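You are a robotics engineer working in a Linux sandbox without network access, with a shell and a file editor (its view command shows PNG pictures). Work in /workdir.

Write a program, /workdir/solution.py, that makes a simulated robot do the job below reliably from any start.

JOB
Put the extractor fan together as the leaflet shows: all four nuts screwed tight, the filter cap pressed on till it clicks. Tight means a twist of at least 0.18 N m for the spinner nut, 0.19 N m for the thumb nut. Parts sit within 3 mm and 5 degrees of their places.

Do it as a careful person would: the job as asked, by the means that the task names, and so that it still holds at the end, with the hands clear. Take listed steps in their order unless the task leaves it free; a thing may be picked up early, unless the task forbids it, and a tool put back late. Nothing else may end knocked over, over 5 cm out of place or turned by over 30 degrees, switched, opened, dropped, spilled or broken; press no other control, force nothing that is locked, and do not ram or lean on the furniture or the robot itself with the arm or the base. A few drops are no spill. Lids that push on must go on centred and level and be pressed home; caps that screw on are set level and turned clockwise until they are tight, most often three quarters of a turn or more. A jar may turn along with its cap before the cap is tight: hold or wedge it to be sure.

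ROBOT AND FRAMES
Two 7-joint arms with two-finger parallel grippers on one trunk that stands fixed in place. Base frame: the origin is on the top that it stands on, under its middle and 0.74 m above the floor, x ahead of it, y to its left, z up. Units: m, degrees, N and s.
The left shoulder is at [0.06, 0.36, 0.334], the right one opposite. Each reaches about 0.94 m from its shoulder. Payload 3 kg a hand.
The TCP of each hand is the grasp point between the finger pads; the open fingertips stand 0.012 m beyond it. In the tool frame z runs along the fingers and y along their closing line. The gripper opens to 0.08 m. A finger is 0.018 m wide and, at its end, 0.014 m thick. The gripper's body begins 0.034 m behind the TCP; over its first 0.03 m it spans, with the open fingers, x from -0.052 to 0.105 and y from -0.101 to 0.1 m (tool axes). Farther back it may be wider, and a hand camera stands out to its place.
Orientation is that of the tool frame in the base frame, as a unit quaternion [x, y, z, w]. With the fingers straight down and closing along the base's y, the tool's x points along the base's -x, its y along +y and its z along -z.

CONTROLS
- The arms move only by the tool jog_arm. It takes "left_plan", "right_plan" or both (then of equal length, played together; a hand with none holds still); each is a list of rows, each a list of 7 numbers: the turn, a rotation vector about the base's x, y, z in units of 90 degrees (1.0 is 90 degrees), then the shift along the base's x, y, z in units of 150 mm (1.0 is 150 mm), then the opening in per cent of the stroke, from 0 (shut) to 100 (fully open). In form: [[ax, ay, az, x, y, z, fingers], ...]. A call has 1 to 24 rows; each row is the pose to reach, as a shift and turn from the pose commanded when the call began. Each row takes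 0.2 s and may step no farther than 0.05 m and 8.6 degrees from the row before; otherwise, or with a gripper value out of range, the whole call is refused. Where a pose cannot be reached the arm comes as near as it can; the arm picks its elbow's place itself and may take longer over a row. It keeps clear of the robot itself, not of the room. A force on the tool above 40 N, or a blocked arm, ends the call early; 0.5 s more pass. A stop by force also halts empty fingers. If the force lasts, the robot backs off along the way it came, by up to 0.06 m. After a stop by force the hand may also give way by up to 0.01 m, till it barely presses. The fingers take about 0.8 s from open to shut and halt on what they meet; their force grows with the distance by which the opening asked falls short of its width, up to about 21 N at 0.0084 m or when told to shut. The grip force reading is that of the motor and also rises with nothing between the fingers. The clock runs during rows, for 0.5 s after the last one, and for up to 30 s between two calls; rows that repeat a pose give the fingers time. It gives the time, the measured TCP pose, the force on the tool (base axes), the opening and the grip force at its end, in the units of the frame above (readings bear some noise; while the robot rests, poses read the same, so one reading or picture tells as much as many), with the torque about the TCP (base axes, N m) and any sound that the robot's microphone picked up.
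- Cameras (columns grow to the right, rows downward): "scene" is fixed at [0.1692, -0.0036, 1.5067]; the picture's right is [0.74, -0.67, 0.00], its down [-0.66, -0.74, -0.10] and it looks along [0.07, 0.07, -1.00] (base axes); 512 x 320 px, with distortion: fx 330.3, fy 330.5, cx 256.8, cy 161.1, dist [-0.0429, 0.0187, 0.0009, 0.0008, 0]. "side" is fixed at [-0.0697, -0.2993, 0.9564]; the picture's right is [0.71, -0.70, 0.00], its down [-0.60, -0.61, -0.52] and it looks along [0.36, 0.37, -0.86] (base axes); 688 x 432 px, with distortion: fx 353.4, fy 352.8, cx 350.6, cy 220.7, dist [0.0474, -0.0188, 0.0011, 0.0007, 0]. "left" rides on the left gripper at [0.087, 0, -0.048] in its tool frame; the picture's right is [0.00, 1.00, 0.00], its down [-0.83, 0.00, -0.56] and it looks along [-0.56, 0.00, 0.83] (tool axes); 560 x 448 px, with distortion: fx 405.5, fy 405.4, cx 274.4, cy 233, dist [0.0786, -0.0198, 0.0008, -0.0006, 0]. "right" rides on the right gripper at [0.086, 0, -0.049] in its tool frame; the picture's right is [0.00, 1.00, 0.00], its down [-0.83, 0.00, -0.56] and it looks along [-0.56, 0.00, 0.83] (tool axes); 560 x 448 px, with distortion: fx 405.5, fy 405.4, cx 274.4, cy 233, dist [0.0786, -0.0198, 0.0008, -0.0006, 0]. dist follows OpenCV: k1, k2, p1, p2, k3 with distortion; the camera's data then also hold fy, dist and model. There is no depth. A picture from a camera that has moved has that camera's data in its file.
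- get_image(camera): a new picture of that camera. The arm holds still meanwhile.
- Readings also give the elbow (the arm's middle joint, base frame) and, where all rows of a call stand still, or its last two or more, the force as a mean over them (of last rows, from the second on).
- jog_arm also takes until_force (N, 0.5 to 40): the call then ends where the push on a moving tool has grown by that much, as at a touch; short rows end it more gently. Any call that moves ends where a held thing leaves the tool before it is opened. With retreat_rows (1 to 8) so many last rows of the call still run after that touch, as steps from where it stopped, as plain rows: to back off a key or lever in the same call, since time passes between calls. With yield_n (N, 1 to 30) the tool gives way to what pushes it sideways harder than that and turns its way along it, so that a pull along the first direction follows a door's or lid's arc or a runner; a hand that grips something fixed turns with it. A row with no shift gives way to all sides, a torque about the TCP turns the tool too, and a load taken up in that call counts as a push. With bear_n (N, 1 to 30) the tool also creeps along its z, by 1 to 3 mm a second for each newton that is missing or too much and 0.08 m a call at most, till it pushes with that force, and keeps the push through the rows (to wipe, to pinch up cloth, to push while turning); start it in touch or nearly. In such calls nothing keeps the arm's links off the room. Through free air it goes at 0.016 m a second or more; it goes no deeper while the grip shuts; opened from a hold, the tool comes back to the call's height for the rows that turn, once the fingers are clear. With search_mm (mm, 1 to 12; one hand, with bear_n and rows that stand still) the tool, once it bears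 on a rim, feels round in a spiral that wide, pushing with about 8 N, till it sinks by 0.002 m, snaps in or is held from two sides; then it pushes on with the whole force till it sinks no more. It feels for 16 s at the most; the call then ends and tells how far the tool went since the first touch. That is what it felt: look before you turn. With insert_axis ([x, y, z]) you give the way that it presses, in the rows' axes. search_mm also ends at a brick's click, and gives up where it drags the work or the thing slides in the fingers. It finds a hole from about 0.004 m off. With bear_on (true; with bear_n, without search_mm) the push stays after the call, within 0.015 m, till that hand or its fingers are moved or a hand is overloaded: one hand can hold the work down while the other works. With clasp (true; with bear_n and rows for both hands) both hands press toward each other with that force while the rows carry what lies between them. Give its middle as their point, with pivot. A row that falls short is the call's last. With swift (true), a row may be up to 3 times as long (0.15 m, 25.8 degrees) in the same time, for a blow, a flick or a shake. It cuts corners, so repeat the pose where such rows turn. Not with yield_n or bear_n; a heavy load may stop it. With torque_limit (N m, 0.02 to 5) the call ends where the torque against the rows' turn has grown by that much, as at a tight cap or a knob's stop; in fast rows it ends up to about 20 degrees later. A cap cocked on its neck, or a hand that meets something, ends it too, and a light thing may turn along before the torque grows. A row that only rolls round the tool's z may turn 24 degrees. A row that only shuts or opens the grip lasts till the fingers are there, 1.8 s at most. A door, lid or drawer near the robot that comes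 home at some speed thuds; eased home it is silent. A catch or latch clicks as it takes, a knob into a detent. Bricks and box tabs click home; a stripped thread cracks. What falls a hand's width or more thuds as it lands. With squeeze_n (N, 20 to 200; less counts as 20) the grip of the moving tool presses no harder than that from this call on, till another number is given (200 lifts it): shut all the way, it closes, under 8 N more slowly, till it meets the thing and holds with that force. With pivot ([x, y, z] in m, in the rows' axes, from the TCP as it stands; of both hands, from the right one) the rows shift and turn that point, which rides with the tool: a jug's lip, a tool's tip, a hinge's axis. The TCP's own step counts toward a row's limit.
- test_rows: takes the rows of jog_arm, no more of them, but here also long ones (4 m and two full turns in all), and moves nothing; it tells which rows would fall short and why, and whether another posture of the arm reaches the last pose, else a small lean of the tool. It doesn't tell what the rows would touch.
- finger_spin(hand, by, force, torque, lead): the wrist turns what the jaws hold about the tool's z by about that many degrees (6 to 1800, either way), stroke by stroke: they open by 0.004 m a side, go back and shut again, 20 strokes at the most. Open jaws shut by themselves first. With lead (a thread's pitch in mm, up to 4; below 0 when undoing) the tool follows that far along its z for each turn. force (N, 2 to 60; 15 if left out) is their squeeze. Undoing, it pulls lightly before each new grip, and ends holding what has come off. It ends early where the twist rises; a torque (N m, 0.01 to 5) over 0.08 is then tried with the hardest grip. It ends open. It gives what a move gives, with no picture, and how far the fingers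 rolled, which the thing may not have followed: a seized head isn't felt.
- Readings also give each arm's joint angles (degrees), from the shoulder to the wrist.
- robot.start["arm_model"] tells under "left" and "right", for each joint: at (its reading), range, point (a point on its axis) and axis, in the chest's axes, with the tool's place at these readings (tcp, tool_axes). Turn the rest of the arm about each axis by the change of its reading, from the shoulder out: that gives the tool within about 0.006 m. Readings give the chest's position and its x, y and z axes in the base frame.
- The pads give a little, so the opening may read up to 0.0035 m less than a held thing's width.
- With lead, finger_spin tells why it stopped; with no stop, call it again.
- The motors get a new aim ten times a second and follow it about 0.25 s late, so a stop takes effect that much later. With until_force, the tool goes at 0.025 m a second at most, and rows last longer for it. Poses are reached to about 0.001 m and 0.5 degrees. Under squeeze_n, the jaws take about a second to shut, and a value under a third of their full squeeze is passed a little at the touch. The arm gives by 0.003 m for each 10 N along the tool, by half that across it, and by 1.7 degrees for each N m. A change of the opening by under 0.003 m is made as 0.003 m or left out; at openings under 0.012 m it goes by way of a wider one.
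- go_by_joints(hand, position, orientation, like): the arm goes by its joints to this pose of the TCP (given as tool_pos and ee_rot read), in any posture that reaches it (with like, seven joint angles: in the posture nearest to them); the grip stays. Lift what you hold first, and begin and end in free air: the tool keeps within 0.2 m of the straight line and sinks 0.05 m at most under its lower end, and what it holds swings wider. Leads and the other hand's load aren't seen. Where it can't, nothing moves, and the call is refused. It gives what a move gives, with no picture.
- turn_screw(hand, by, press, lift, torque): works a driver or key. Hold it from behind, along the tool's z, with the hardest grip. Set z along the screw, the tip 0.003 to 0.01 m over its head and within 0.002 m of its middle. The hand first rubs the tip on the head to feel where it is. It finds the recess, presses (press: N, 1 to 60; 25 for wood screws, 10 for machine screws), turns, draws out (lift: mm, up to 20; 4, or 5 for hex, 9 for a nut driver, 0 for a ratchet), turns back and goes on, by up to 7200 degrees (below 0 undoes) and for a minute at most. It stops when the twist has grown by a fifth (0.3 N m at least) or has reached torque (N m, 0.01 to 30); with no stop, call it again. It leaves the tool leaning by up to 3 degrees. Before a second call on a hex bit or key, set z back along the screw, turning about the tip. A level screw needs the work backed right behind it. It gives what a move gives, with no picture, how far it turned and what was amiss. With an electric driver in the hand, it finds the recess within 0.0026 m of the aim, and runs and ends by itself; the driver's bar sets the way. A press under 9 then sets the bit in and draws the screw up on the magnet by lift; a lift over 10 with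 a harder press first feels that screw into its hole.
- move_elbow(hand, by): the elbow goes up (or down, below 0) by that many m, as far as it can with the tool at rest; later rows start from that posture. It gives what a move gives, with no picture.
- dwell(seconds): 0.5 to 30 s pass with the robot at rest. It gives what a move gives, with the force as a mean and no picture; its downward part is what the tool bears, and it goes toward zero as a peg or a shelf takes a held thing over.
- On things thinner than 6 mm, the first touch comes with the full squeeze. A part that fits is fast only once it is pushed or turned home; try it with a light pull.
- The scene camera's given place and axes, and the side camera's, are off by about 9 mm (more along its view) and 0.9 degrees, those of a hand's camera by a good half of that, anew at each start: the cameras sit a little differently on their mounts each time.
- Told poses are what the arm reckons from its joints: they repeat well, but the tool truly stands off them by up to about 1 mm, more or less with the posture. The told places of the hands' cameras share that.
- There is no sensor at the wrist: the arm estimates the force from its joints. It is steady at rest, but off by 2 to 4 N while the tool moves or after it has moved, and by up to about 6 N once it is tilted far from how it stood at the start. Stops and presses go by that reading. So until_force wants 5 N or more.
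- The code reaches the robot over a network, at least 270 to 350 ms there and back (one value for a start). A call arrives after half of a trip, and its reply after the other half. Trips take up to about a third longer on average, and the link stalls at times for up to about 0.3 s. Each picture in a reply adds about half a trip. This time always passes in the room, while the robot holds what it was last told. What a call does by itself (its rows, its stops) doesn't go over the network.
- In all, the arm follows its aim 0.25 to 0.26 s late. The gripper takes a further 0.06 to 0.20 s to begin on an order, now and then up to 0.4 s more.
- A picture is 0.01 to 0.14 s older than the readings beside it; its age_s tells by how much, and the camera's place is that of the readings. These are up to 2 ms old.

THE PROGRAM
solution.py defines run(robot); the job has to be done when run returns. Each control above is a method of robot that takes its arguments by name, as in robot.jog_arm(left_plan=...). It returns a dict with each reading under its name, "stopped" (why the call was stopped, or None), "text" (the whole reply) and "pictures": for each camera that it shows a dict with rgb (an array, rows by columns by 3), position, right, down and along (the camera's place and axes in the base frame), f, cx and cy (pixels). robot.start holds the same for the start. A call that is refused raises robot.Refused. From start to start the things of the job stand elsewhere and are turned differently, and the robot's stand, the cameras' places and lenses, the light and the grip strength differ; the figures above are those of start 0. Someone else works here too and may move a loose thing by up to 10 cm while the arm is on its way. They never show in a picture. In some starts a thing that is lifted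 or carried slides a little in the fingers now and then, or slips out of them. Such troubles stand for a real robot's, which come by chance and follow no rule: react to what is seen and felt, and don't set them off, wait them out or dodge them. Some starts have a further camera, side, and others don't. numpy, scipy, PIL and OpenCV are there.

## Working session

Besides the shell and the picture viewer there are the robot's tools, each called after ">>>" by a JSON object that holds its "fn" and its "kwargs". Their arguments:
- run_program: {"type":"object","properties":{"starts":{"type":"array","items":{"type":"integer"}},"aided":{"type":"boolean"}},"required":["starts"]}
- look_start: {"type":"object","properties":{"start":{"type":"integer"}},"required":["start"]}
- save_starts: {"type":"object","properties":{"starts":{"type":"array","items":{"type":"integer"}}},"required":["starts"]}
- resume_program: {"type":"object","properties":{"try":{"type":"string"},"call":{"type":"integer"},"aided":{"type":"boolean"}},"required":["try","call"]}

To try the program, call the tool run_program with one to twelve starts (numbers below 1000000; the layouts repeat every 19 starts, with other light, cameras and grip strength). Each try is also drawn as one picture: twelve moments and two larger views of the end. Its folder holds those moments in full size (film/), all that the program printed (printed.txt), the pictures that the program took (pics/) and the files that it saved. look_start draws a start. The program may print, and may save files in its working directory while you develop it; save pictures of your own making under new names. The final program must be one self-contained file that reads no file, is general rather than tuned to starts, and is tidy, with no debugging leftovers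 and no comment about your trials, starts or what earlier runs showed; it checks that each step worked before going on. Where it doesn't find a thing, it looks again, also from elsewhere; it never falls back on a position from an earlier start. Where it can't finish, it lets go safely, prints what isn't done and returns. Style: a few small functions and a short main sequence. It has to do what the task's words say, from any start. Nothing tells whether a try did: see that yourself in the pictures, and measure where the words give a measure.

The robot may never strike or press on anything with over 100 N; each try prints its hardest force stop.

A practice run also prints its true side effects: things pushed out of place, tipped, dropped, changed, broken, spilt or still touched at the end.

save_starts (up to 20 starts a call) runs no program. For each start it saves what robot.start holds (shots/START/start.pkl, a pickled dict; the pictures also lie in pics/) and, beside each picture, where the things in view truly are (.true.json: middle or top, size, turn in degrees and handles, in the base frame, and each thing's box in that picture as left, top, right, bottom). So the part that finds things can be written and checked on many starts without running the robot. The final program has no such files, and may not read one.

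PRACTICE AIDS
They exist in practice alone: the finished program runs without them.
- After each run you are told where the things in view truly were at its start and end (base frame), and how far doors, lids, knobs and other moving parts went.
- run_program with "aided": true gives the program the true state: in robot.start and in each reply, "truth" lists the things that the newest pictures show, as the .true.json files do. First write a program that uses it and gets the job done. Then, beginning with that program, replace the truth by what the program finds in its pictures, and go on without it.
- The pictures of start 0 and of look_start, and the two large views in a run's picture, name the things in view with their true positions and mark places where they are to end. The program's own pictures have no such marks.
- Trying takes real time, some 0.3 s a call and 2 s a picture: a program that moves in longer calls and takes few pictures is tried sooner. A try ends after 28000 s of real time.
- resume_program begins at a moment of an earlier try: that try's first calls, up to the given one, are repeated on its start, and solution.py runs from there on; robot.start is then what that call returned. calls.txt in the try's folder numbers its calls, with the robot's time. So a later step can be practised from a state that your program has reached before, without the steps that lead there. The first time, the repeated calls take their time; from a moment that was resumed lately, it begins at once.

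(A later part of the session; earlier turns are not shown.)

```bash
cd /workdir; wc -l src/*.py; cat src/a_head.py src/b_see.py
```

```text
   50 src/a_head.py
  266 src/b_see.py
  118 src/c_find.py
   53 src/d_room.py
  176 src/e_arm.py
  332 src/f_job.py
  995 total
"""Puts the extractor fan together as its leaflet shows, with two arms and their hand cameras."""
from collections import namedtuple
from contextlib import suppress
from copy import deepcopy
from itertools import chain, product

import cv2
import numpy as np
from scipy import ndimage
from scipy.optimize import least_squares
from scipy.spatial.transform import Rotation

# A part is a set of upright tubes: (distance from its axis, inner radius, outer radius, bottom, top, bevel).
# A tube off the axis stands there three times, 120 degrees apart. `edged` tubes have edges to measure
# by and `bulk` tubes only take up room. `spokes` are (number, half width, from, to, top). The fingers
# take a part at height `grip`, `width` apart. It goes over a pin that ends at height `pin` and belongs
# at height `seat`. The parts are listed in the leaflet's order.
Kind = namedtuple("Kind", "count grip width pin seat edged bulk spokes", defaults=([], []))
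Tube = namedtuple("Tube", "x y inner outer bottom top bevel", defaults=[0])
STUD_RING, THREAD = 0.088, 0.006
LEAD, TORQUE = 1.0, 0.22
KINDS = {
    "housing": Kind(1, .065, .006, 0, 0,
                    [(0, .078, .0978, 0, .046, .0012), (0, 0, .028, .002, .0286), (0, 0, .009, .030, .0355),
                     (0, 0, .003, .036, .073), (STUD_RING, 0, .003, .046, .082)], [], [(3, .006, .03, .074, .01)]),
    "impeller": Kind(1, .028, .040, .073, .036, [(0, .0034, .020, .0105, .026)], [(0, .021, .070, 0, .013)]),
    "spinner nut": Kind(1, .018, .027, .073, .062, [(0, 0, .0139, .0015, .019, .0043)]),
    "sleeve": Kind(3, .019, .017, .083, .046, [(0, .0033, .0089, .0018, .020)]),
    "grille": Kind(1, .024, .040, .083, .066,
                   [(0, .0742, .0802, 0, .0046), (0, 0, .0202, .004, .030, .0014), (STUD_RING, .0036, .0106, 0, .0041),
                    (0, .0602, .0637, 0, .0044), (0, .0462, .0496, 0, .0044), (0, .0321, .0356, 0, .0044)],
                   [], [(6, .0021, .023, .072, .004)]),
    "thumb nut": Kind(3, .016, .025, .083, .071, [(0, .003, .0124, .006, .016)]),
    "filter": Kind(1, .021, .049, .096, .0705, [(0, .0661, .069, 0, .0078), (0, .0207, .025, .0072, .017)],
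                   [(0, .025, .066, 0, .007)]),
    "cap": Kind(1, .015, .049, .096, .089, [(0, 0, .025, .0007, .0128)], [(0, 0, .012, .013, .017)]),
}

CELL = 0.002
TABLE = np.moveaxis(np.mgrid[0:0.74:CELL, -0.70:0.96:CELL], 0, -1).astype(np.float32)


class Mishap(Exception):
    """A step did not go as it should."""


def need(result, trouble):
    if not result:
        raise Mishap(trouble)
    return result


# ---------------------------------------------------------------- parts and pictures

def polar(radius, angle):
    return np.stack([radius * np.cos(angle), radius * np.sin(angle)], -1)


def lift(xy, z):
    xy = np.asarray(xy)
    return np.concatenate([xy[..., :2], np.broadcast_to(z, xy.shape[:-1])[..., None]], -1)


def spread(tubes):
    return [Tube(*polar(ring, angle), *rest) for ring, *rest in tubes
            for angle in np.radians([0, 120, 240] if ring else [0])]


class Thing:
    """A part and its pose: x, y, z of the middle of its foot, tilt about its x and y, turn about the base's z."""

    def __init__(self, name, pose):
        self.name, self.kind = name, KINDS[name]
        self.pose = np.r_[pose, np.zeros(6 - len(pose))]
        self.edged, self.bulk, self.spokes = spread(self.kind.edged), spread(self.kind.bulk), list(self.kind.spokes)
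        self.radius = max(np.hypot(tube.x, tube.y) + tube.outer for tube in self.tubes)
        self.keyed = bool(self.spokes)
        self.at_studs = self.keyed or self.kind.count == 3
        self.slide = self.kind.pin - self.kind.seat

    @property
    def tubes(self):
        return self.edged + self.bulk

    @property
    def xy(self):
        return self.pose[:2]

    @property
    def rotation(self):
        return Rotation.from_rotvec([0, 0, self.pose[5]]) * Rotation.from_rotvec([*self.pose[3:5], 0])

    @property
    def axis(self):
        return self.rotation.apply([0, 0, 1])

    @property
    def lying(self):
        return self.axis[2] < 0.5

    @property
    def handle(self):
        """The point at which the fingers take it."""
        if self.lying:
            return self.to_base([0, 0, self.edged[0].top / 2]) + [0, 0, 0.004]
        return self.to_base([0, 0, self.kind.grip])

    def righting(self, heading, pitch):
        """The pitch at which it stands upright in a hand that takes it with this heading and pitch."""
        return pitch + (90 if self.lying else np.degrees(np.arcsin(self.axis[:2] @ polar(1, np.radians(heading)))))

    def turn_to(self, turn):
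        """Turns it about its own axis."""
        self.pose[3:] = *Rotation.from_rotvec([0, 0, self.pose[5] - turn]).apply([*self.pose[3:5], 0])[:2], turn

    def to_base(self, points):
        return self.rotation.apply(points) + self.pose[:3]

    def from_base(self, points):
        return self.rotation.inv().apply(points - self.pose[:3])

    def seat_for(self, name, place):
        """A part of that name as it belongs on this housing; `place` numbers the studs."""
        kind = KINDS[name]
        spot = polar(STUD_RING if kind.count == 3 else 0, np.radians(120 * place))
        return Thing(name, [*self.to_base([*spot, kind.seat]), 0, 0, self.pose[5]])

    def take_in(self, part):
        """Makes the part a piece of this thing."""
        x, y, z = self.from_base(part.pose[:3])
        for own, added in ((self.edged, part.edged), (self.bulk, part.bulk)):
            own += [Tube(*np.add(tube, [x, y, 0, 0, z, z, 0])) for tube in added]
        self.spokes += [(*shape, top + z) for *shape, top in part.spokes]

    def edges(self, eye):
        """Points and tangents, in the part's frame, of its rims, its spokes and its outline seen from eye."""
        eye = self.from_base(eye)
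        points, tangents = [], []
        for x, y, inner, outer, bottom, top, bevel in self.edged:
            step = np.linalg.norm(eye - [x, y, top]) / 120
            for radius, z in {(outer - bevel, top), (outer, top - bevel), (outer, bottom), (inner, top), (inner, bottom)}:
                angle = np.linspace(0, 2 * np.pi, min(int(2 * np.pi * radius / step), 150), endpoint=False)
                points.append(lift([x, y] + polar(radius, angle), z))
                tangents.append(lift(polar(1, angle + np.pi / 2), 0))
            distance = np.hypot(eye[0] - x, eye[1] - y)
            if distance > outer:
                z = np.arange(bottom + step, top - bevel - step / 2, step / 2)
                for side in (-1, 1):
                    angle = np.arctan2(eye[1] - y, eye[0] - x) + side * np.arccos(outer / distance)
                    points.append(lift([x, y] + polar(outer, angle + 0 * z), z))
                    tangents.append(np.tile([0, 0, 1], (len(z), 1)))
        for number, half, start, end, top in self.spokes:
            for angle, side in product(np.linspace(0, 2 * np.pi, number, endpoint=False), (-half, half)):
                points.append(lift(polar(np.linspace(start, end, 16), angle) + polar(side, angle + np.pi / 2), top))
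                tangents.append(lift(polar(np.ones(16), angle), 0))
        return np.vstack(points), np.vstack(tangents)

    def hides(self, points, eye):
        """Which of these points (base frame) lie behind this part."""
        points = self.from_base(points)
        rays, hidden = self.from_base(eye) - points, np.zeros(len(points), bool)
        square = (rays[:, :2] ** 2).sum(1)
        for x, y, inner, outer, bottom, top, bevel in self.tubes:
            off = points[:, :2] - [x, y]
            nearest = -(off * rays[:, :2]).sum(1) / square
            radii = np.array([[outer - 0.0002], [inner and inner + 0.0002]])
            half = np.sqrt(np.maximum((radii ** 2 - (off ** 2).sum(1)) / square + nearest ** 2, 0))
            ends = np.sort(np.maximum(([[bottom], [top - bevel * 0.7]] - points[:, 2]) / rays[:, 2], 0), axis=0)
            within = np.clip(nearest + half, *ends) - np.clip(nearest - half, *ends)
            hidden |= within[0] - within[1] > 0.0005
        return hidden


def axes_of(shot):
    return Rotation.from_matrix(np.transpose([shot["right"], shot["down"], shot["along"]]))


class Camera:
    """A hand camera: where the tool is in its frame, the error of its mount and its tint of the wooden top."""

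    def __init__(self, shot, tcp, tool):
        self.tcp = axes_of(shot).inv().apply(tcp - shot["position"])
        self.tool = axes_of(shot).inv() * tool
        self.error = np.zeros(6)
        self.wood = 0.0


class View:
    """One picture of a hand camera."""

    def __init__(self, camera, shot, opening):
        self.camera, self.shot = camera, shot
        self.told = axes_of(shot)
        self.tcp = shot["position"] + self.told.apply(camera.tcp)
        self.tool = self.told * camera.tool
        rgb = np.asarray(shot["rgb"], np.float32)
        self.image = cv2.GaussianBlur(np.sqrt(rgb), (0, 0), 0.7)
        logs = np.log(cv2.GaussianBlur(rgb, (0, 0), 1.0) + 8)
        self.tint, self.light = logs[..., 2] - logs[..., 0], logs.mean(-1)
        self.clear = np.zeros(rgb.shape[:2], np.uint8)
        self.clear[3:-3, 3:-3] = 1
        for side in (-1, 1):
            finger = [(x, side * (opening / 2 + y), z) for x in (-.012, .012)
                      for y, z in ((-.001, .014), (.017, .014), (-.001, -.02), (.035, -.02))]
            outline = cv2.convexHull(self.project(self.tcp + self.tool.apply(finger)).astype(np.int32))
            cv2.fillConvexPoly(self.clear, outline, 0)

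    @property
    def eye(self):
        return self.shot["position"] + self.told.apply(self.camera.error[:3])

    def project(self, points):
        axes = (self.told * Rotation.from_rotvec(self.camera.error[3:])).as_matrix()
        local = (points - self.eye) @ axes
        x, y = np.moveaxis(np.clip(local[..., :2] / np.maximum(local[..., 2:], 1e-3), -1.3, 1.3), -1, 0)
        (k1, k2, p1, p2, _), r2, shot = self.shot["dist"], x * x + y * y, self.shot
        gain = 1 + k1 * r2 + k2 * r2 * r2
        return np.stack([(x * gain + 2 * p1 * x * y + p2 * (r2 + 2 * x * x)) * shot["f"] + shot["cx"],
                         (y * gain + 2 * p2 * x * y + p1 * (r2 + 2 * y * y)) * shot["fy"] + shot["cy"]], -1)

    @staticmethod
    def sample(image, pixels):
        return cv2.remap(image, pixels.astype(np.float32), None, cv2.INTER_LINEAR, borderMode=cv2.BORDER_REPLICATE)

    def from_above(self, z):
        """Tint against the wood, brightness and visibility of the level at height z, cell by cell."""
        pixels = self.project(lift(TABLE, z))
        return (self.sample(self.tint, pixels) - self.camera.wood, self.sample(self.light, pixels),
                self.sample(self.clear, pixels).astype(np.float32))

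    def match(self, thing, reach, blockers=()):
        """For the thing's visible edge points: the points, their normals in the picture, and the
        offset and strength of the edge that the picture shows within reach pixels."""
        local, tangents = thing.edges(self.eye)
        points = thing.to_base(local)
        pixels = self.project(points)
        along = self.project(thing.to_base(local + tangents * 1e-3)) - pixels
        keep = (self.sample(self.clear, pixels[None])[0] > 0) & (np.linalg.norm(along, axis=1) > 0.15)
        for other in (thing, *blockers):
            keep &= ~other.hides(points, self.eye)
        if not keep.any():
            return local[:0], pixels[:0], np.zeros(0), np.zeros(0)
        along = along[keep] / np.linalg.norm(along[keep], axis=1, keepdims=True)
        normals, steps = along[:, ::-1] * [1, -1], np.arange(-reach - 1, reach + 1.1, 0.5)
        line = pixels[keep, None] + steps[:, None] * normals[:, None]
        profile = sum(self.sample(self.image, line + k * along[:, None]) for k in (-1.5, 0, 1.5)) / 3
        slope = np.linalg.norm(profile[:, 2:] - profile[:, :-2], axis=2)
        left, mid, right, steps = slope[:, :-2], slope[:, 1:-1], slope[:, 2:], steps[2:-2]
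        score = np.sqrt(mid) * (mid >= left) * (mid > right) * np.exp(-(steps / reach) ** 2)
        best = np.arange(len(mid)), score.argmax(1)
        offset = steps[best[1]] + (left - right)[best] / 4 / np.minimum((left + right - 2 * mid)[best], -1e-6)
        strength = np.clip((mid[best] - 0.2) / 0.6, 0, 1) * (score[best] > 0)
        return local[keep], normals, np.clip(offset, -reach, reach), strength

    def scan(self, thing, shifts, blockers):
        """For each of these shifts of the thing, how much contrast the picture has across its edges and not along."""
        local, normals = self.match(thing, 1, blockers)[:2]
        if len(local) < 20:
            return np.zeros(len(shifts))
        some = slice(None, None, len(local) // 100 + 1)
        pixels = self.project(thing.to_base(local[some]) + shifts[:, None])
        across, along = (np.abs(self.sample(self.image, pixels + 2.5 * way) - self.sample(self.image, pixels - 2.5 * way))
                         for way in (normals[some], normals[some, ::-1] * [1, -1]))
        return np.clip((across - along).max(2), -1, 1).mean(1)


def agreement(thing, views, blockers, reach):
    """For each visible point of the thing's outline, from 0 to 1, how well the pictures show it."""
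    offset, strength = map(np.concatenate, zip(*(view.match(thing, reach, blockers)[2:] for view in views)))
    return strength * np.exp(-(offset / (0.7 * reach)) ** 2)


def support(thing, views, blockers=()):
    """How much of the thing's outline the pictures show where its pose puts it, from 0 to 1."""
    scores = agreement(thing, views, blockers, 1.5)
    return scores.sum() / (len(scores) + 5)


def refine(thing, views, slack, blockers=(), reach=6):
    """Moves the thing's pose onto its edges in the pictures; slack is the play of each of its six numbers."""
    prior, slack = thing.pose.copy(), np.maximum(slack, 1e-7)
    for reach in (reach, reach, (reach + 1) // 2 + 0.5, 2, 1.5):
        pose, rows = thing.pose.copy(), []
        for view in views:
            local, normals, offset, strength = view.match(thing, reach, blockers)
            shifted = []
            for nudge in np.eye(7, 6, -1) * 1e-4:
                thing.pose = pose + nudge
                shifted.append((view.project(thing.to_base(local)) * normals).sum(1))
            thing.pose = pose
            rows.append(np.column_stack([*((s - shifted[0]) / 1e-4 for s in shifted[1:]), offset, strength]))
        rows, change = np.vstack(rows), np.zeros(6)
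        slopes, offset, strength = rows[:, :6], rows[:, 6], rows[:, 7]
        for scale in (reach, reach / 2, reach / 3, reach / 4):
            weighted = slopes.T * strength / (1 + ((offset - slopes @ change) / scale) ** 2)
            change = np.linalg.solve(weighted @ slopes + np.diag(slack ** -2.0),
                                     weighted @ offset + (prior - pose) / slack ** 2)
        thing.pose = pose + change
    return support(thing, views, blockers)


def stand(thing, views, blockers=(), turning=True):
    """Moves and turns the thing onto its edges in the pictures; gives its support there."""
    if thing.lying:
        return refine(thing, views, [.003, .003, 0, 0, 0, .2], blockers)
    slack = [.003, .003, .003, .1, .1] if thing.pose[2] else [.003, .003, 0, 0, 0]
    fit = refine(thing, views, [*slack, 0], blockers)
    if thing.keyed and turning:
        changes, fits = np.arange(-60, 60, 2), []
        turns = thing.pose[5] + np.radians(changes)
        for turn in turns:
            thing.turn_to(turn)
            fits.append((agreement(thing, views, blockers, 3) - 0.3).sum())
        thing.turn_to(turns[np.argmax(fits + 5 * (changes == 0))])
        fit = refine(thing, views, [*slack, .03], blockers)
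    return fit
```

```bash
cd /workdir; cat src/c_find.py src/d_room.py
```

```text
# ---------------------------------------------------------------- finding parts

def band(image, inner, outer):
    """The mean of a table map over a ring round each cell."""
    size = int(outer / CELL) + 2
    rho = np.hypot(*np.mgrid[-size:size + 1, -size:size + 1]) * CELL
    ring = np.clip(np.minimum(outer - rho, rho - inner + (inner == 0)) / CELL + 0.5, 0, 1)
    return cv2.filter2D(image, -1, (ring / ring.sum()).astype(np.float32))


def likeness(view, name):
    """A table map of how much each place looks like the middle of such a part."""
    _, _, outer, _, top, *_ = KINDS[name].edged[0]
    tint, light, clear = view.from_above(top * {"sleeve": 0.5, "spinner nut": 0.75}.get(name, 1))
    grey = np.clip(tint / 0.3 - 0.3, 0, 1)

    def mean(image, near, far):
        return band(image * clear, near, far) / np.maximum(band(clear, near, far), 0.01)

    if name == "impeller":
        blue = np.clip(tint / 0.3 - 2.7, 0, 1)
        tests = [mean(blue, 0, .02), (mean(blue, .055, .068) - mean(blue, .072, .085)) / 0.45,
                 0.6 + mean(light, .007, .012) - mean(light, 0, .003)]
    elif name == "housing":
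        tests = [mean(grey, .080, .096) - 0.7 * mean(grey, .100, .112), 1]
    elif name == "grille":
        tests = [mean(grey, 0, .010), (mean(grey, .074, .079) - mean(grey, .082, .088)) / 0.65,
                 2 - 2 * np.abs(mean(grey, .03, .072) - 0.4) / 0.6]
    elif name == "filter":
        tests = [mean(grey, .030, .068) - mean(grey, .071, .082), 2 - 2 * mean(grey, 0, .012)]
    else:
        face = mean(light, .005, outer - .002)
        hole, dark = face - mean(light, 0, .002), mean(light, outer + .008, outer + .016) - face
        uneven = np.sqrt(np.abs(mean(light ** 2, 0, outer - .004) - mean(light, 0, outer - .004) ** 2))
        tests = [mean(grey, outer / 2, outer - .001) - mean(grey, outer + .002, outer + .008)]
        tests += {"thumb nut": [hole / 0.4, 1.4 - dark / 0.4], "sleeve": [dark / 0.7],
                  "spinner nut": [2.5 - uneven / 0.1, 2 - dark / 0.3],
                  "cap": [2.2 - uneven / 0.07, 0.4 - dark / 0.4]}[name]
    seen = band(clear, 0, outer + .006) > (0.6 if outer > 0.05 else 0.9)
    return tests[0] * np.prod([np.clip(test, 0, 1) for test in tests[1:]], axis=0) * seen


def sightings(views, name):
    """Pairs of a score and a part of this kind that the pictures seem to show on the table, the best first."""
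    maps = np.array([likeness(view, name) for view in views])
    best, found = maps.max(0), []
    peaks = np.argwhere((best > 0.4) & (best == ndimage.maximum_filter(best, 21)))
    for cell in sorted(map(tuple, peaks), key=lambda cell: -best[cell])[:10]:
        showing = [view for view, scores in zip(views, maps) if scores[cell] > 0.6 * best[cell]]
        thing = Thing(name, TABLE[cell])
        found.append((best[cell] * stand(thing, showing), thing))
    return sorted(found, key=lambda pair: -pair[0])


def apart(thing, others):
    return all(np.linalg.norm(thing.xy - other.xy) > thing.radius + other.radius - 0.02 for other in others)


def identify(views, names, known=()):
    """The parts on the table, other than the known ones, that best fit the pictures: at most one for each name."""
    pairs = [pair for name in dict.fromkeys(names) for pair in sightings(views, name)]
    wanted, things = list(names), []
    for score, thing in sorted(pairs, key=lambda pair: -pair[0]):
        if score > 0.25 and thing.name in wanted and apart(thing, [*known, *things]):
            wanted.remove(thing.name)
            things.append(thing)
    return things


def locate(thing, view, others, blockers, turning=True):
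    """Measures where the thing stands, even if it has been moved a little; tells whether it is in sight."""
    best = stand(thing, [view], blockers, turning)
    if best < 0.35:
        near = [thing.xy + polar(radius, angle) for radius, count in ((.004, 6), (.009, 12))
                for angle in np.arange(count) * 2 * np.pi / count]
        for xy in [guess.xy for _, guess in sightings([view], thing.name)] + near:
            moved = deepcopy(thing)
            moved.pose[:2] = xy
            fit = stand(moved, [view], blockers, turning) if best < 0.45 and apart(moved, others) else 0
            if fit > max(best + 0.03, 0.3):
                best, thing.pose = fit, moved.pose
    return best > 0.18


def rise_of(seat, fan, view):
    """How far above this seat the picture shows such a part on its pin; None if it shows none there."""
    guesses = [Thing(seat.name, seat.pose + [0, 0, rise, 0, 0, 0])
               for rise in np.arange(0, seat.slide, 0.003)]
    scores = [refine(guess, [view], [.0002, .0002, .003, 0, 0, .003], [fan], reach=4) for guess in guesses]
    best = guesses[np.argmax(scores)]
    bare, covered = agreement(fan, [view], [], 1.5), agreement(fan, [view], [best], 1.5)
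    shows_through = (bare.sum() - covered.sum() + 2) / (len(bare) - len(covered) + 4)
    return best.pose[2] - seat.pose[2] if max(scores) > max(shows_through + 0.1, 0.22) else None


def calibrate(camera, views, marks):
    """Finds the error of the camera's mount with which its pictures agree about where the marks are."""
    names, places = [mark.name for mark in marks], np.array([mark.xy for mark in marks])
    for reach in (0.03, 0.004):
        seen = []
        for view in views:
            for thing in identify([view], names):
                misses = np.linalg.norm(places - thing.xy, axis=1) + (np.array(names) != thing.name)
                if misses.min() < reach:
                    top = thing.edged[0].top
                    seen.append((view, misses.argmin(), top, view.project(lift(thing.xy, top))))
        if len(seen) < len(views):
            raise Mishap("too few parts in sight to calibrate a camera by")

        def misfit(guess):
            camera.error, spots = guess[:6], guess[6:].reshape(-1, 2)
            pixels = [view.project(lift(spots[k], top)) - pixel for view, k, top, pixel in seen]
            return np.r_[np.ravel(pixels), camera.error / 0.03, (spots - places).ravel() / 0.03]

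        best = least_squares(misfit, np.r_[camera.error, places.ravel()], loss="soft_l1", f_scale=0.5, x_scale=1e-3).x
        camera.error, places = best[:6], best[6:].reshape(-1, 2)


# ---------------------------------------------------------------- the room

def disc(radius):
    size = round(radius / CELL)
    return (np.hypot(*np.mgrid[-size:size + 1, -size:size + 1]) <= size + 0.3).astype(np.uint8)


def distance_to(xy):
    return np.linalg.norm(TABLE - xy, axis=2)


def cells_of(points):
    cells = np.rint((points[..., :2] - TABLE[0, 0]) / CELL).astype(int)
    return tuple(np.moveaxis(np.clip(cells, 0, np.subtract(TABLE.shape[:2], 1)), -1, 0))


def headroom(points, heights):
    return points[..., 2] - heights[cells_of(points)]


class Room:
    """How high all but the fan's parts may stand. What no picture shows as plain wood is taken: by a
    leaflet that slopes up at the far side, by a wall if it runs all along the top, or else by clutter."""

    def __init__(self, views, parts):
        known = np.any([distance_to(part.xy) < 1.15 * part.radius + 0.012 for part in parts], axis=0)
        free = known.copy()
        for view in views:
            tint, light, clear = view.from_above(0)
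            edges = np.uint8((cv2.morphologyEx(light, cv2.MORPH_GRADIENT, disc(0.003)) > 0.23) & ~known)
            blobs = cv2.morphologyEx(cv2.morphologyEx(edges, cv2.MORPH_CLOSE, disc(0.014)), cv2.MORPH_OPEN, disc(0.008))
            free |= (np.abs(tint) < 0.3) & (blobs == 0) & (clear > 0.99)
        taken = cv2.morphologyEx(np.uint8(~free), cv2.MORPH_OPEN, disc(0.004))
        taken = cv2.morphologyEx(taken, cv2.MORPH_CLOSE, disc(0.02))
        far, y = TABLE[..., 0] > 0.48, TABLE[0, :, 1]
        self.fixed = taken * np.where(far, np.minimum(1.4 * CELL * np.cumsum(taken * far, axis=0), 0.28), 0.11)
        self.wall = y[(taken.mean(0) > 0.9) & (y > 0.4)].min(initial=y[-1])

    def heights(self, things, margin, target=None):
        """A table map of the room's and the things' heights, grown sideways by margin.
        Of the target, which the fingers are to go round, only what stands off its axis counts."""
        heights = np.zeros(TABLE.shape[:2], np.float32)
        tubes = [(thing.to_base([tube.x, tube.y, tube.top]), tube.outer) for thing in things
                 for tube in thing.tubes if thing is not target or tube.x or tube.y]
        for middle, outer in sorted(tubes, key=lambda tube: tube[0][2]):
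            cv2.circle(heights, cells_of(middle)[::-1], round(outer / CELL), middle[2], -1)
        return cv2.dilate(np.maximum(heights, self.fixed, dtype=np.float32), disc(margin))

    def space(self, things):
        """A table map of the distance to the nearest thing of any kind."""
        return ndimage.distance_transform_edt(self.heights(things, 0) == 0) * CELL
```

```bash
cd /workdir; cat src/e_arm.py
```

```text
# ---------------------------------------------------------------- the arms

def attitude(pose):
    """The tool's rotation: fingers down, the camera toward the pose's heading and raised by its pitch."""
    return Rotation.from_euler("ZXY", [pose[3], 180, pose[4]], degrees=True)


def raised(pose, by):
    return pose + [0, 0, by, 0, 0]


def opening_for(thing):
    return min(thing.kind.width + 0.018, 0.08)


def hand_points(opening):
    """Points on the outside of the fingers, the gripper's body, the camera and the wrist, in the tool's frame."""
    across = np.linspace(-.102, .102, 18)
    return np.array([(x, side * (opening / 2 + y), z) for side in (-1, 1) for x in (-.009, .009)
                     for y, z in ((.004, .012), (.014, .012), (.028, -.015))]
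                    + [(x, y, -.034) for x in np.linspace(-.035, .035, 7) for y in across]
                    + [(x, y, -.06) for x in (-.052, .052) for y in across]
                    + [(x, y, -.034) for x in np.linspace(.047, .107, 6) for y in np.linspace(-.03, .03, 6)]
                    + [(*polar(.06, angle), z) for angle in np.arange(12) * np.pi / 6 for z in (-.12, -.2, -.3)])


class Arm:
    """One arm with its gripper and camera. A pose is x, y, z, heading and pitch."""

    def __init__(self, robot, side):
        self.robot, self.side = robot, side
        sign = 1 if side == "left" else -1
        self.base = np.array([0.06, 0.36 * sign])
        self.mid_roll = -47 * sign
        self.heard_click = False
        self.read(robot.start)
        self.camera = Camera(robot.start["pictures"][side], self.pose[:3], self.rotation)
        self.asked = self.opening
        self.held = None

    def read(self, reply):
        self.reply = reply
        self.heard_click |= "snap" in reply.get("text", "")
        self.opening = reply[self.side + "_opening"]
        self.rotation = Rotation.from_quat(reply[self.side + "_ee_rot"])
        x, y, z = self.rotation.apply([1, 0, 0])
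        self.pose = np.r_[reply[self.side + "_tool_pos"], np.degrees([np.arctan2(y, x), np.arcsin(z)])]

    def at(self, radius, azimuth, z, roll, pitch):
        """The pose at this distance and bearing from the arm's base. At roll 0 the camera looks outward."""
        return np.r_[self.base + polar(radius, np.radians(azimuth)), z, azimuth + 180 + roll, pitch]

    def bearings(self, pose):
        """The numbers with which `at` gives this pose."""
        x, y = pose[:2] - self.base
        azimuth = np.degrees(np.arctan2(y, x))
        roll = (pose[3] - azimuth - self.mid_roll) % 360 - 180 + self.mid_roll
        return np.array([np.hypot(x, y), azimuth, pose[2], roll, pose[4]])

    def swung(self, pose, degrees):
        """The pose, swung round the arm's base to the right."""
        return self.at(*self.bearings(pose) - [0, degrees, 0, 0, 0])

    def zone(self, near, far):
        """A table map of the places that lie so far from the arm's base."""
        return np.abs(distance_to(self.base) - (near + far) / 2) < (far - near) / 2

    def path(self, stops, step=0.04, turn=8):
        """Poses at most one step apart that sweep round the base from the present pose to each stop in turn."""
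        poses, start = [], self.bearings(self.pose)
        for end in map(self.bearings, stops):
            out, azimuth, up, roll, pitch = end - start
            length = np.linalg.norm([out, np.radians(azimuth) * max(start[0], end[0]), up])
            count = int(max(length / step, np.hypot(azimuth + roll, pitch) / turn)) + 1
            poses += [self.at(*point) for point in np.linspace(start, end, count + 1)[1:]]
            start = end
        return poses

    def rows(self, poses):
        return [np.r_[(attitude(pose) * self.rotation.inv()).as_rotvec() / (np.pi / 2),
                      (pose[:3] - self.pose[:3]) / 0.15] for pose in poses]

    def plan_of(self, rows):
        return {self.side + "_plan": [[*map(float, row), min(float(self.asked) / 0.0008, 100)] for row in rows]}

    def jog(self, rows, **options):
        self.read(self.robot.jog_arm(**self.plan_of(rows), **options))
        if self.held and (self.opening < self.held.kind.width / 2 or "left the tool" in self.reply["text"]):
            lost, self.held = self.held, None
            raise Mishap(f"the {lost.name} slipped out of the fingers")

    def reaches(self, stops):
        rows = self.rows(self.path(stops, step=0.15, turn=30))
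        return "every row is in reach" in self.robot.test_rows(**self.plan_of(rows[-24:]))["text"]

    def go(self, *stops, step=0.04):
        """Moves through free air."""
        poses = self.path(stops, step)
        for chunk in (poses[first:first + 24] for first in range(0, len(poses), 24)):
            self.jog(self.rows(chunk))
            if self.reply["stopped"] or np.linalg.norm(self.pose[:3] - chunk[-1][:3]) > 0.008:
                raise Mishap(f"the {self.side} arm did not get through: {self.reply['stopped']}")

    def straighten(self):
        """Brings an elbow that has drifted to one side back over the line from the base to the hand."""
        joints = self.reply[self.side + "_joint angles"]
        if abs(joints[2]) > 25:
            _, azimuth, _, roll, _ = self.bearings(self.pose) * -np.sign(self.base[1])
            self.read(self.robot.go_by_joints(hand=self.side, position=self.pose[:3].tolist(),
                                              orientation=self.rotation.as_quat().tolist(),
                                              like=[azimuth, 10, 0, joints[3], 0, joints[5], -roll]))

    def lower(self, pose):
        """Goes slowly down toward the pose; tells whether something stopped the hand."""
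        height = self.pose[2] - pose[2] - 0.002
        poses = self.path([raised(pose, height)] * 2 + [pose], step=max(height / 15, 0.002))
        self.jog(self.rows(poses[-24:]), until_force=8)
        return bool(self.reply["stopped"])

    def bear(self, force, **options):
        self.jog(np.zeros((2 if options else 10, 6)), bear_n=force, **options)

    def grip(self, opening):
        self.asked = opening
        self.jog(np.zeros((1, 6)))

    def close_on(self, thing):
        self.grip(0)
        if not -0.005 < self.opening - thing.kind.width < 0.003:
            self.grip(opening_for(thing))
            raise Mishap(f"the fingers did not close on the {thing.name}")

    def spin(self):
        """Screws down the nut between the fingers for a while; tells whether the torque was reached.
        It is first turned back a little, since only a twist that rises is felt."""
        self.go(self.pose + [0, 0, 0, 40, 0])
        self.read(self.robot.finger_spin(hand=self.side, by=1700, lead=LEAD, torque=TORQUE))
        return "rose to the torque" in (self.reply["stopped"] or "")

    def let_go(self, thing):
        self.held = None
        self.grip(opening_for(thing))
        self.go(raised(self.pose, 0.07))
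        self.straighten()

    def look(self):
        return View(self.camera, self.robot.get_image(camera=self.side)["pictures"][self.side], self.opening)

    def hold(self, thing):
        """Notes how the thing lies in the hand; the fingers have pushed it to the middle between them."""
        self.held = thing
        self.offset = self.rotation.inv().apply(thing.pose[:3] - self.pose[:3]) * [1, 0, 1]
        self.twist = np.degrees(thing.pose[5]) - self.pose[3]

    def carried(self, pose):
        """The held thing as it stands with the hand in this pose."""
        foot = pose[:3] + attitude(pose).apply(self.offset)
        return Thing(self.held.name, [*foot, 0, 0, np.radians(pose[3] + self.twist)])

    def aim(self, thing, pose):
        """The pose, turned about like the given one, in which the held thing stands where this one does."""
        pose = pose.copy()
        if thing.keyed and thing.pose[2] > 0:
            pose[3] += (np.degrees(thing.pose[5]) - self.twist - pose[3] + 60) % 120 - 60
        pose[:3] = thing.pose[:3] - attitude(pose).apply(self.offset)
        return pose

    def outline(self, pose):
        """Points on the outside of the hand and of what it holds."""
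        points = pose[:3] + attitude(pose).apply(hand_points(max(self.asked, self.opening)))
        if self.held:
            rings = polar(np.linspace(0, self.held.radius, 9)[:, None], np.arange(48) * np.pi / 24).reshape(-1, 2)
            points = np.vstack([points, self.carried(pose).to_base(lift(rings, 0))])
        return points
```

```bash
cd /workdir; cat src/f_job.py
```

```text
# ---------------------------------------------------------------- the job

# Where each arm looks at the table from, as (distance, bearing, height, roll, pitch); it waits at the last.
LOOKOUTS = {"left": [(.48, 15, .42, 0, 25), (.50, -22, .42, 0, 25), (.38, -35, .45, 0, 34), (.38, 20, .45, 65, 15),
                     (.34, 22, .48, 0, 34)],
            "right": [(.42, 55, .45, 0, 34), (.52, 42, .42, 0, 25), (.48, 15, .42, 0, 25), (.36, -5, .48, 0, 34)]}


class Job:
    """What is known of the table, and the moves that are made on it."""

    def __init__(self, robot):
        self.robot = robot
        self.arms = [Arm(robot, side) for side in LOOKOUTS]
        self.wanted = [name for name, kind in KINDS.items() for _ in range(kind.count) if name != "housing"]
        self.fan, self.loose, self.room, self.bench = None, [], None, None

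    def things(self, but=None):
        """All parts that stand on the table."""
        away = [but] + [arm.held for arm in self.arms]
        return [thing for thing in [self.fan, *self.loose] if thing not in away]

    def next_seat(self):
        return self.fan.seat_for(self.wanted[0], self.wanted.count(self.wanted[0]))

    # ---- looking

    def look_round(self):
        """Pictures of the whole table from both hands."""
        views = []
        for arm in self.arms:
            arm.asked, own = 0.08, []
            for lookout in LOOKOUTS[arm.side]:
                arm.go(arm.at(*lookout))
                own.append(arm.look())
            arm.camera.wood = np.median([np.percentile(view.tint[:320], 35) for view in own])
            views += own
        return views

    def calibrate_cameras(self, views):
        """Turns each hand round over some small parts to learn how its camera sits."""
        marks = identify(views, [name for name in self.wanted if "nut" in name or name in ("impeller", "sleeve")])
        in_sight = sum(np.exp(-((distance_to(mark.xy) - 0.06) / 0.04) ** 2) for mark in marks)
        shared = np.all([arm.zone(0.34, 0.60) for arm in self.arms], axis=0) & (TABLE[..., 0] < 0.43)
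        spot = TABLE.reshape(-1, 2)[np.argmax(in_sight * shared + shared)]
        for arm in self.arms:
            radius, azimuth, *_ = arm.bearings(np.r_[spot, 0, 0, 0])
            own = [view for view in views if view.camera is arm.camera]
            arm.go(arm.at(radius, azimuth, 0.25, arm.mid_roll - 135, 0))
            for roll in range(-135, 136, 54):
                arm.go(arm.at(radius, azimuth, 0.135, arm.mid_roll + roll, 0))
                arm.straighten()
                own.append(arm.look())
            self.park(arm)
            calibrate(arm.camera, own, marks)

    def survey(self):
        """Finds the fan, the parts that are still to go on it and all that is in the way."""
        views = self.look_round()
        if not self.room:
            self.calibrate_cameras(views)
        housings = identify(views, ["housing"])
        if not housings:
            raise Mishap("the housing is not in sight")
        self.fan = self.fan or housings[0]
        self.fan.pose[:2] = housings[0].xy
        stand(self.fan, views)
        self.loose = identify(views, self.wanted, [self.fan])
        self.room = Room(views, self.things())

    def inspect(self, arm):
        """How far above its seat the hand's camera shows the next part on its pin; None if it is not there."""
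        view, seat, whole = arm.look(), self.next_seat(), deepcopy(self.fan)
        whole.take_in(seat)
        locate(whole, view, [], [], seat.at_studs)
        self.fan.pose = whole.pose
        return rise_of(self.next_seat(), self.fan, view)

    # ---- moving

    def park(self, arm):
        waiting = arm.at(*LOOKOUTS[arm.side][-1])
        if np.linalg.norm(arm.pose[:3] - waiting[:3]) > 0.02:
            above = raised(arm.pose, max(0.30 - arm.pose[2], 0))
            by_the_wall = self.room and above[1] > self.room.wall - 0.2
            arm.go(above, arm.swung(above, 20 if by_the_wall else 0), waiting)
            arm.straighten()

    def make_way(self, arm):
        for other in self.arms:
            if other is not arm:
                self.park(other)

    def travel(self, arm, goal):
        """Moves the hand to the goal, clear of the wall and over all that is in the way, but no higher than that."""
        self.make_way(arm)
        heights, step = self.room.heights(self.things(), 0.008), 0.012 if arm.held else 0.02
        for swing in (0, 20, 40):
            route = np.array(arm.path([arm.swung(arm.pose, swing), arm.swung(goal, swing), goal], step, turn=4))
            route[1:-1, 2] = min(arm.pose[2], goal[2])
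            points = np.array([arm.outline(pose) for pose in route])
            if points[..., 1].max() < self.room.wall - 0.005:
                least = route[:, 2] + np.maximum(0.025 - headroom(points, heights).min(1), 0)
                least[1:-1] = ndimage.maximum_filter1d(least[1:-1], 5)
                ahead = step * np.arange(len(route))
                route[:, 2] = (least - np.abs(ahead[:, None] - ahead)).max(1)
                return arm.go(route[0], *route[::2], route[-1], goal, step=2.1 * step)
        raise Mishap("the wall is in the way")

    def grips(self, thing, arms, among, pitches=(0, 15, 25, 35, 45, -15), headings=range(0, 360, 10)):
        """The arms and poses, the best first, in which a hand stands at the thing's grip and clear of all else."""
        maps = [self.room.heights(among, margin, thing) for margin in (0.006, 0.016, 0.03)]
        hand, options = hand_points(opening_for(thing)), []
        for arm, pitch, heading in product(arms, pitches, headings):
            pose = np.r_[thing.xy, thing.pose[2] + thing.kind.grip + 0.003 * (pitch != 0), heading, pitch]
            radius, _, _, roll, _ = arm.bearings(pose)
            wrist = radius + 0.207 * np.sin(np.radians(pitch)) * np.cos(np.radians(roll))
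            points = pose[:3] + attitude(pose).apply(hand)
            near = [np.mean(headroom(points, heights) < 0.0015) for heights in maps]
            if (near[0] == 0 and points[:, 1].max() < self.room.wall - 0.015 and 0.315 < wrist < 0.79
                    and abs(roll - arm.mid_roll) < 130 and (pitch <= 0 or abs(roll) < 55)):
                strain = pitch / 15 + 5 * (pitch < 0) + abs(roll - arm.mid_roll) / 300
                strain += 8 * max(abs(wrist - 0.53) - 0.17, 0) + 0.2 * (arm.pose[2] > 0.4)
                options.append((10 * sum(near) + strain, arm, pose))
        return [option[1:] for option in sorted(options, key=lambda option: option[0])]

    def plan(self, thing, arms, **choices):
        """The best of the thing's grips that the arm reaches from where it is; None if there is none."""
        options = self.grips(thing, arms, self.things(), **choices)
        for arm, pose in options[:4] + options[4::3]:
            self.make_way(arm)
            if arm.reaches([raised(pose, 0.1), pose]):
                return arm, pose
        return None

    def out_of_the_way(self, part):
        """Whether the part, where it stands, leaves room for the fan and can be taken from beside it."""
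        gap = np.linalg.norm(part.xy - self.bench.xy) - self.bench.radius
        return gap > max(part.radius + 0.015, 0.06) and bool(self.grips(part, self.arms, [self.bench]))

    # ---- handling loose parts

    def approach(self, thing):
        """Brings an open hand just over the thing and measures its place; follows it if it has been moved."""
        for _ in range(4):
            arm, pose = need(self.plan(thing, self.arms), f"no hand gets at the {thing.name}")
            arm.asked, others = opening_for(thing), self.things(but=thing)
            self.travel(arm, raised(pose, 0.10))
            for lower in (0.04, 0.02):
                need(locate(thing, arm.look(), others, others), f"the {thing.name} is not where it was")
                if np.linalg.norm(thing.xy - pose[:2]) > 0.008:
                    break
                pose[:2] = thing.xy
                arm.go(raised(pose, lower))
            else:
                return arm, pose
        raise Mishap(f"the {thing.name} does not keep its place")

    def take(self, thing):
        """Grips the thing and lifts it a little; gives the arm that holds it."""
        arm, pose = self.approach(thing)
        arm.lower(pose)
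        need(arm.pose[2] < pose[2] + 0.003, f"the fingers met something above the {thing.name}")
        arm.close_on(thing)
        arm.hold(thing)
        arm.go(raised(pose, 0.025), step=0.01)
        return arm

    def put_down(self, arm):
        """Stands the held thing on the first of its places that the hand gets at."""
        for there in chain([Thing("housing", self.bench.xy)] * (arm.held is self.fan), self.free_places(arm)):
            if way := self.plan(there, [arm], pitches=[round(arm.pose[4] / 5) * 5]):
                pose = arm.aim(there, way[1])
                self.travel(arm, raised(pose, 0.02))
                arm.lower(raised(pose, -0.002))
                if arm.pose[2] < pose[2] + 0.007:
                    arm.held.pose[[0, 1, 5]] = arm.carried(arm.pose).pose[[0, 1, 5]]
                    return arm.let_go(arm.held)
        raise Mishap(f"there is no room to put the {arm.held.name} down")

    def free_places(self, arm):
        """The held part at places where an upright hand can take it again, the best first."""
        space = self.room.space([self.bench, *self.things()]) - arm.held.radius
        good = (space > 0.015) & arm.zone(0.34 - arm.pose[4] / 300, 0.72)
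        good &= np.any([one.zone(0.34, 0.72) for one in self.arms], axis=0)
        cost = distance_to(arm.pose[:2]) - 5 * np.minimum(space, 0.07) - 4 * np.minimum(self.room.space([]), 0.13)
        spots = TABLE[good][np.argsort(cost[good])][::200][:20]
        return filter(self.out_of_the_way, (Thing(arm.held.name, spot) for spot in spots))

    def set_up(self, _again):
        """Clears a place that both hands reach all round, and stands the housing there."""
        good = np.all([arm.zone(0.43, 0.66) for arm in self.arms], axis=0)
        good &= (self.room.space([]) > 0.13) & (self.room.heights([], 0.2) < 0.115)
        need(good.any(), "there is no room to work in")
        near = [distance_to(part.xy) < self.fan.radius + max(part.radius + 0.02, 0.065) for part in self.loose]
        cost = np.sum(near, axis=0) - ndimage.distance_transform_edt(good) / 100
        self.bench = Thing("housing", TABLE[good][np.argmin(cost[good])])
        self.bench.bulk.append(Tube(0, 0, 0, self.bench.radius + 0.005, 0, KINDS["cap"].pin))
        for part in self.loose:
            if not self.out_of_the_way(part):
                self.put_down(self.take(part))
        if np.linalg.norm(self.fan.xy - self.bench.xy) > 0.01:
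            self.put_down(self.take(self.fan))
        need(np.linalg.norm(self.fan.xy - self.bench.xy) < 0.02, "the housing did not get to its place")

    # ---- putting parts on the fan

    def fetch(self, name):
        """Takes a loose part of that name in an upright hand, and gives that arm."""
        parts = sorted(self.loose, key=lambda part: np.linalg.norm(part.xy - self.fan.xy))
        part = next((part for part in parts if part.name == name and self.plan(part, self.arms)), None)
        for _ in range(3):
            arm = self.take(need(part, f"no {name} is in sight and in reach"))
            if abs(arm.pose[4]) < 5:
                return arm
            self.put_down(arm)
        raise Mishap(f"no upright hand gets at the {name}")

    def over_seat(self, arm):
        """Brings the hand over the next seat and measures the fan from there; gives the hand's pose."""
        for _ in range(4):
            seat = self.next_seat()
            keyed = seat.keyed and arm.held
            headings = np.degrees(seat.pose[5]) - arm.twist + [0, 120, 240] if keyed else range(0, 360, 10)
            _, pose = need(self.plan(seat, [arm], pitches=[0], headings=headings), "the hand does not get at the fan")
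            self.travel(arm, raised(pose, seat.slide + 0.035))
            blockers = [arm.carried(arm.pose)] if arm.held else []
            need(locate(self.fan, arm.look(), [], blockers, seat.at_studs), "the fan is not where it was")
            if np.linalg.norm(self.next_seat().xy - pose[:2]) < 0.008:
                return pose
        raise Mishap("the fan does not keep its place")

    def slip_on(self, arm):
        """Lowers the held part over its pin till it rests, feeling for the pin if it stands on the tip."""
        pose, seat = self.over_seat(arm), self.next_seat()
        pose, rise = arm.aim(seat, pose), THREAD * ("nut" in seat.name)
        arm.go(raised(pose, seat.slide + 0.008))
        allowed = 0.0025
        for _ in range(3):
            need(arm.lower(raised(pose, rise - 0.006)), f"the {seat.name} found nothing to rest on")
            if arm.pose[2] < pose[2] + rise + allowed:
                self.loose.remove(arm.held)
                return arm.let_go(seat)
            arm.bear(7, search_mm=4)
            pose[:2], allowed = arm.pose[:2], min((seat.slide - rise) * 0.6, 0.008)
        raise Mishap(f"the {seat.name} does not go on")

    def screw(self, arm):
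        """Turns the nut down till the torque is reached, setting the hand on it afresh for each spell of turning."""
        for _ in range(5):
            seat = self.next_seat()
            radius, azimuth, *_ = arm.bearings(np.r_[seat.xy, 0, 0, 0])
            pose = arm.at(radius, azimuth, seat.pose[2] + 0.019, arm.mid_roll, 0)
            arm.asked = opening_for(seat)
            arm.go(raised(pose, 0.04), raised(pose, 0.04), raised(pose, 0.018))
            arm.lower(pose)
            arm.close_on(seat)
            tight = arm.spin()
            arm.let_go(seat)
            rise = self.inspect(arm)
            if tight or rise is None:
                return rise
        raise Mishap(f"the {seat.name} does not get tight")

    def press(self, arm):
        """Presses on the middle of the cap with the shut fingers."""
        seat = self.next_seat()
        pose = np.r_[seat.xy, seat.pose[2] + 0.022, arm.pose[3], 0]
        arm.grip(0)
        arm.go(raised(pose, 0.025))
        arm.lower(pose)
        arm.bear(28)
        arm.jog(arm.rows([raised(arm.pose, 0.025)]))
        arm.let_go(seat)
        need(any(one.heard_click for one in self.arms), "the cap does not click")
        return self.inspect(arm)

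    def fit(self, again):
        """Puts the next part in its place on the fan and makes it fast. An earlier attempt may have got part way."""
        name, rise = self.wanted[0], None
        if again:
            arm = min(self.arms, key=lambda one: abs(np.linalg.norm(one.base - self.next_seat().xy) - 0.5))
            self.over_seat(arm)
            rise = self.inspect(arm)
        if rise is None:
            arm = self.fetch(name)
            self.slip_on(arm)
            rise = self.inspect(arm)
        if rise is not None and "nut" in name:
            rise = self.screw(arm)
        if rise is not None and name == "cap":
            rise = self.press(arm)
        need(rise is not None and rise < 0.003, f"the {name} is not seen in its place")
        self.fan.take_in(self.next_seat())
        self.wanted.pop(0)

    def free_hands(self):
        """Puts down whatever a hand holds, and parks the arms."""
        for arm in self.arms:
            if arm.held:
                arm.go(raised(arm.pose, 0.05))
                self.put_down(arm)
        for arm in self.arms:
            self.park(arm)


def attempt(job, step):
    """Does the step; after a mishap it frees the hands, looks at the table afresh and tries again."""
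    for count in range(6):
        try:
            if count or not job.room:
                job.free_hands()
                job.survey()
            return step(count > 0)
        except (Mishap, job.robot.Refused) as trouble:
            print("Mishap:", trouble)
    raise Mishap("too many mishaps in one step")


def run(robot):
    job = Job(robot)
    try:
        attempt(job, job.set_up)
        while job.wanted:
            attempt(job, job.fit)
        print("The fan is put together.")
    except Mishap:
        print("Giving up. Not done:", ", ".join(job.wanted))
    with suppress(Mishap, robot.Refused):
        job.free_hands()
```

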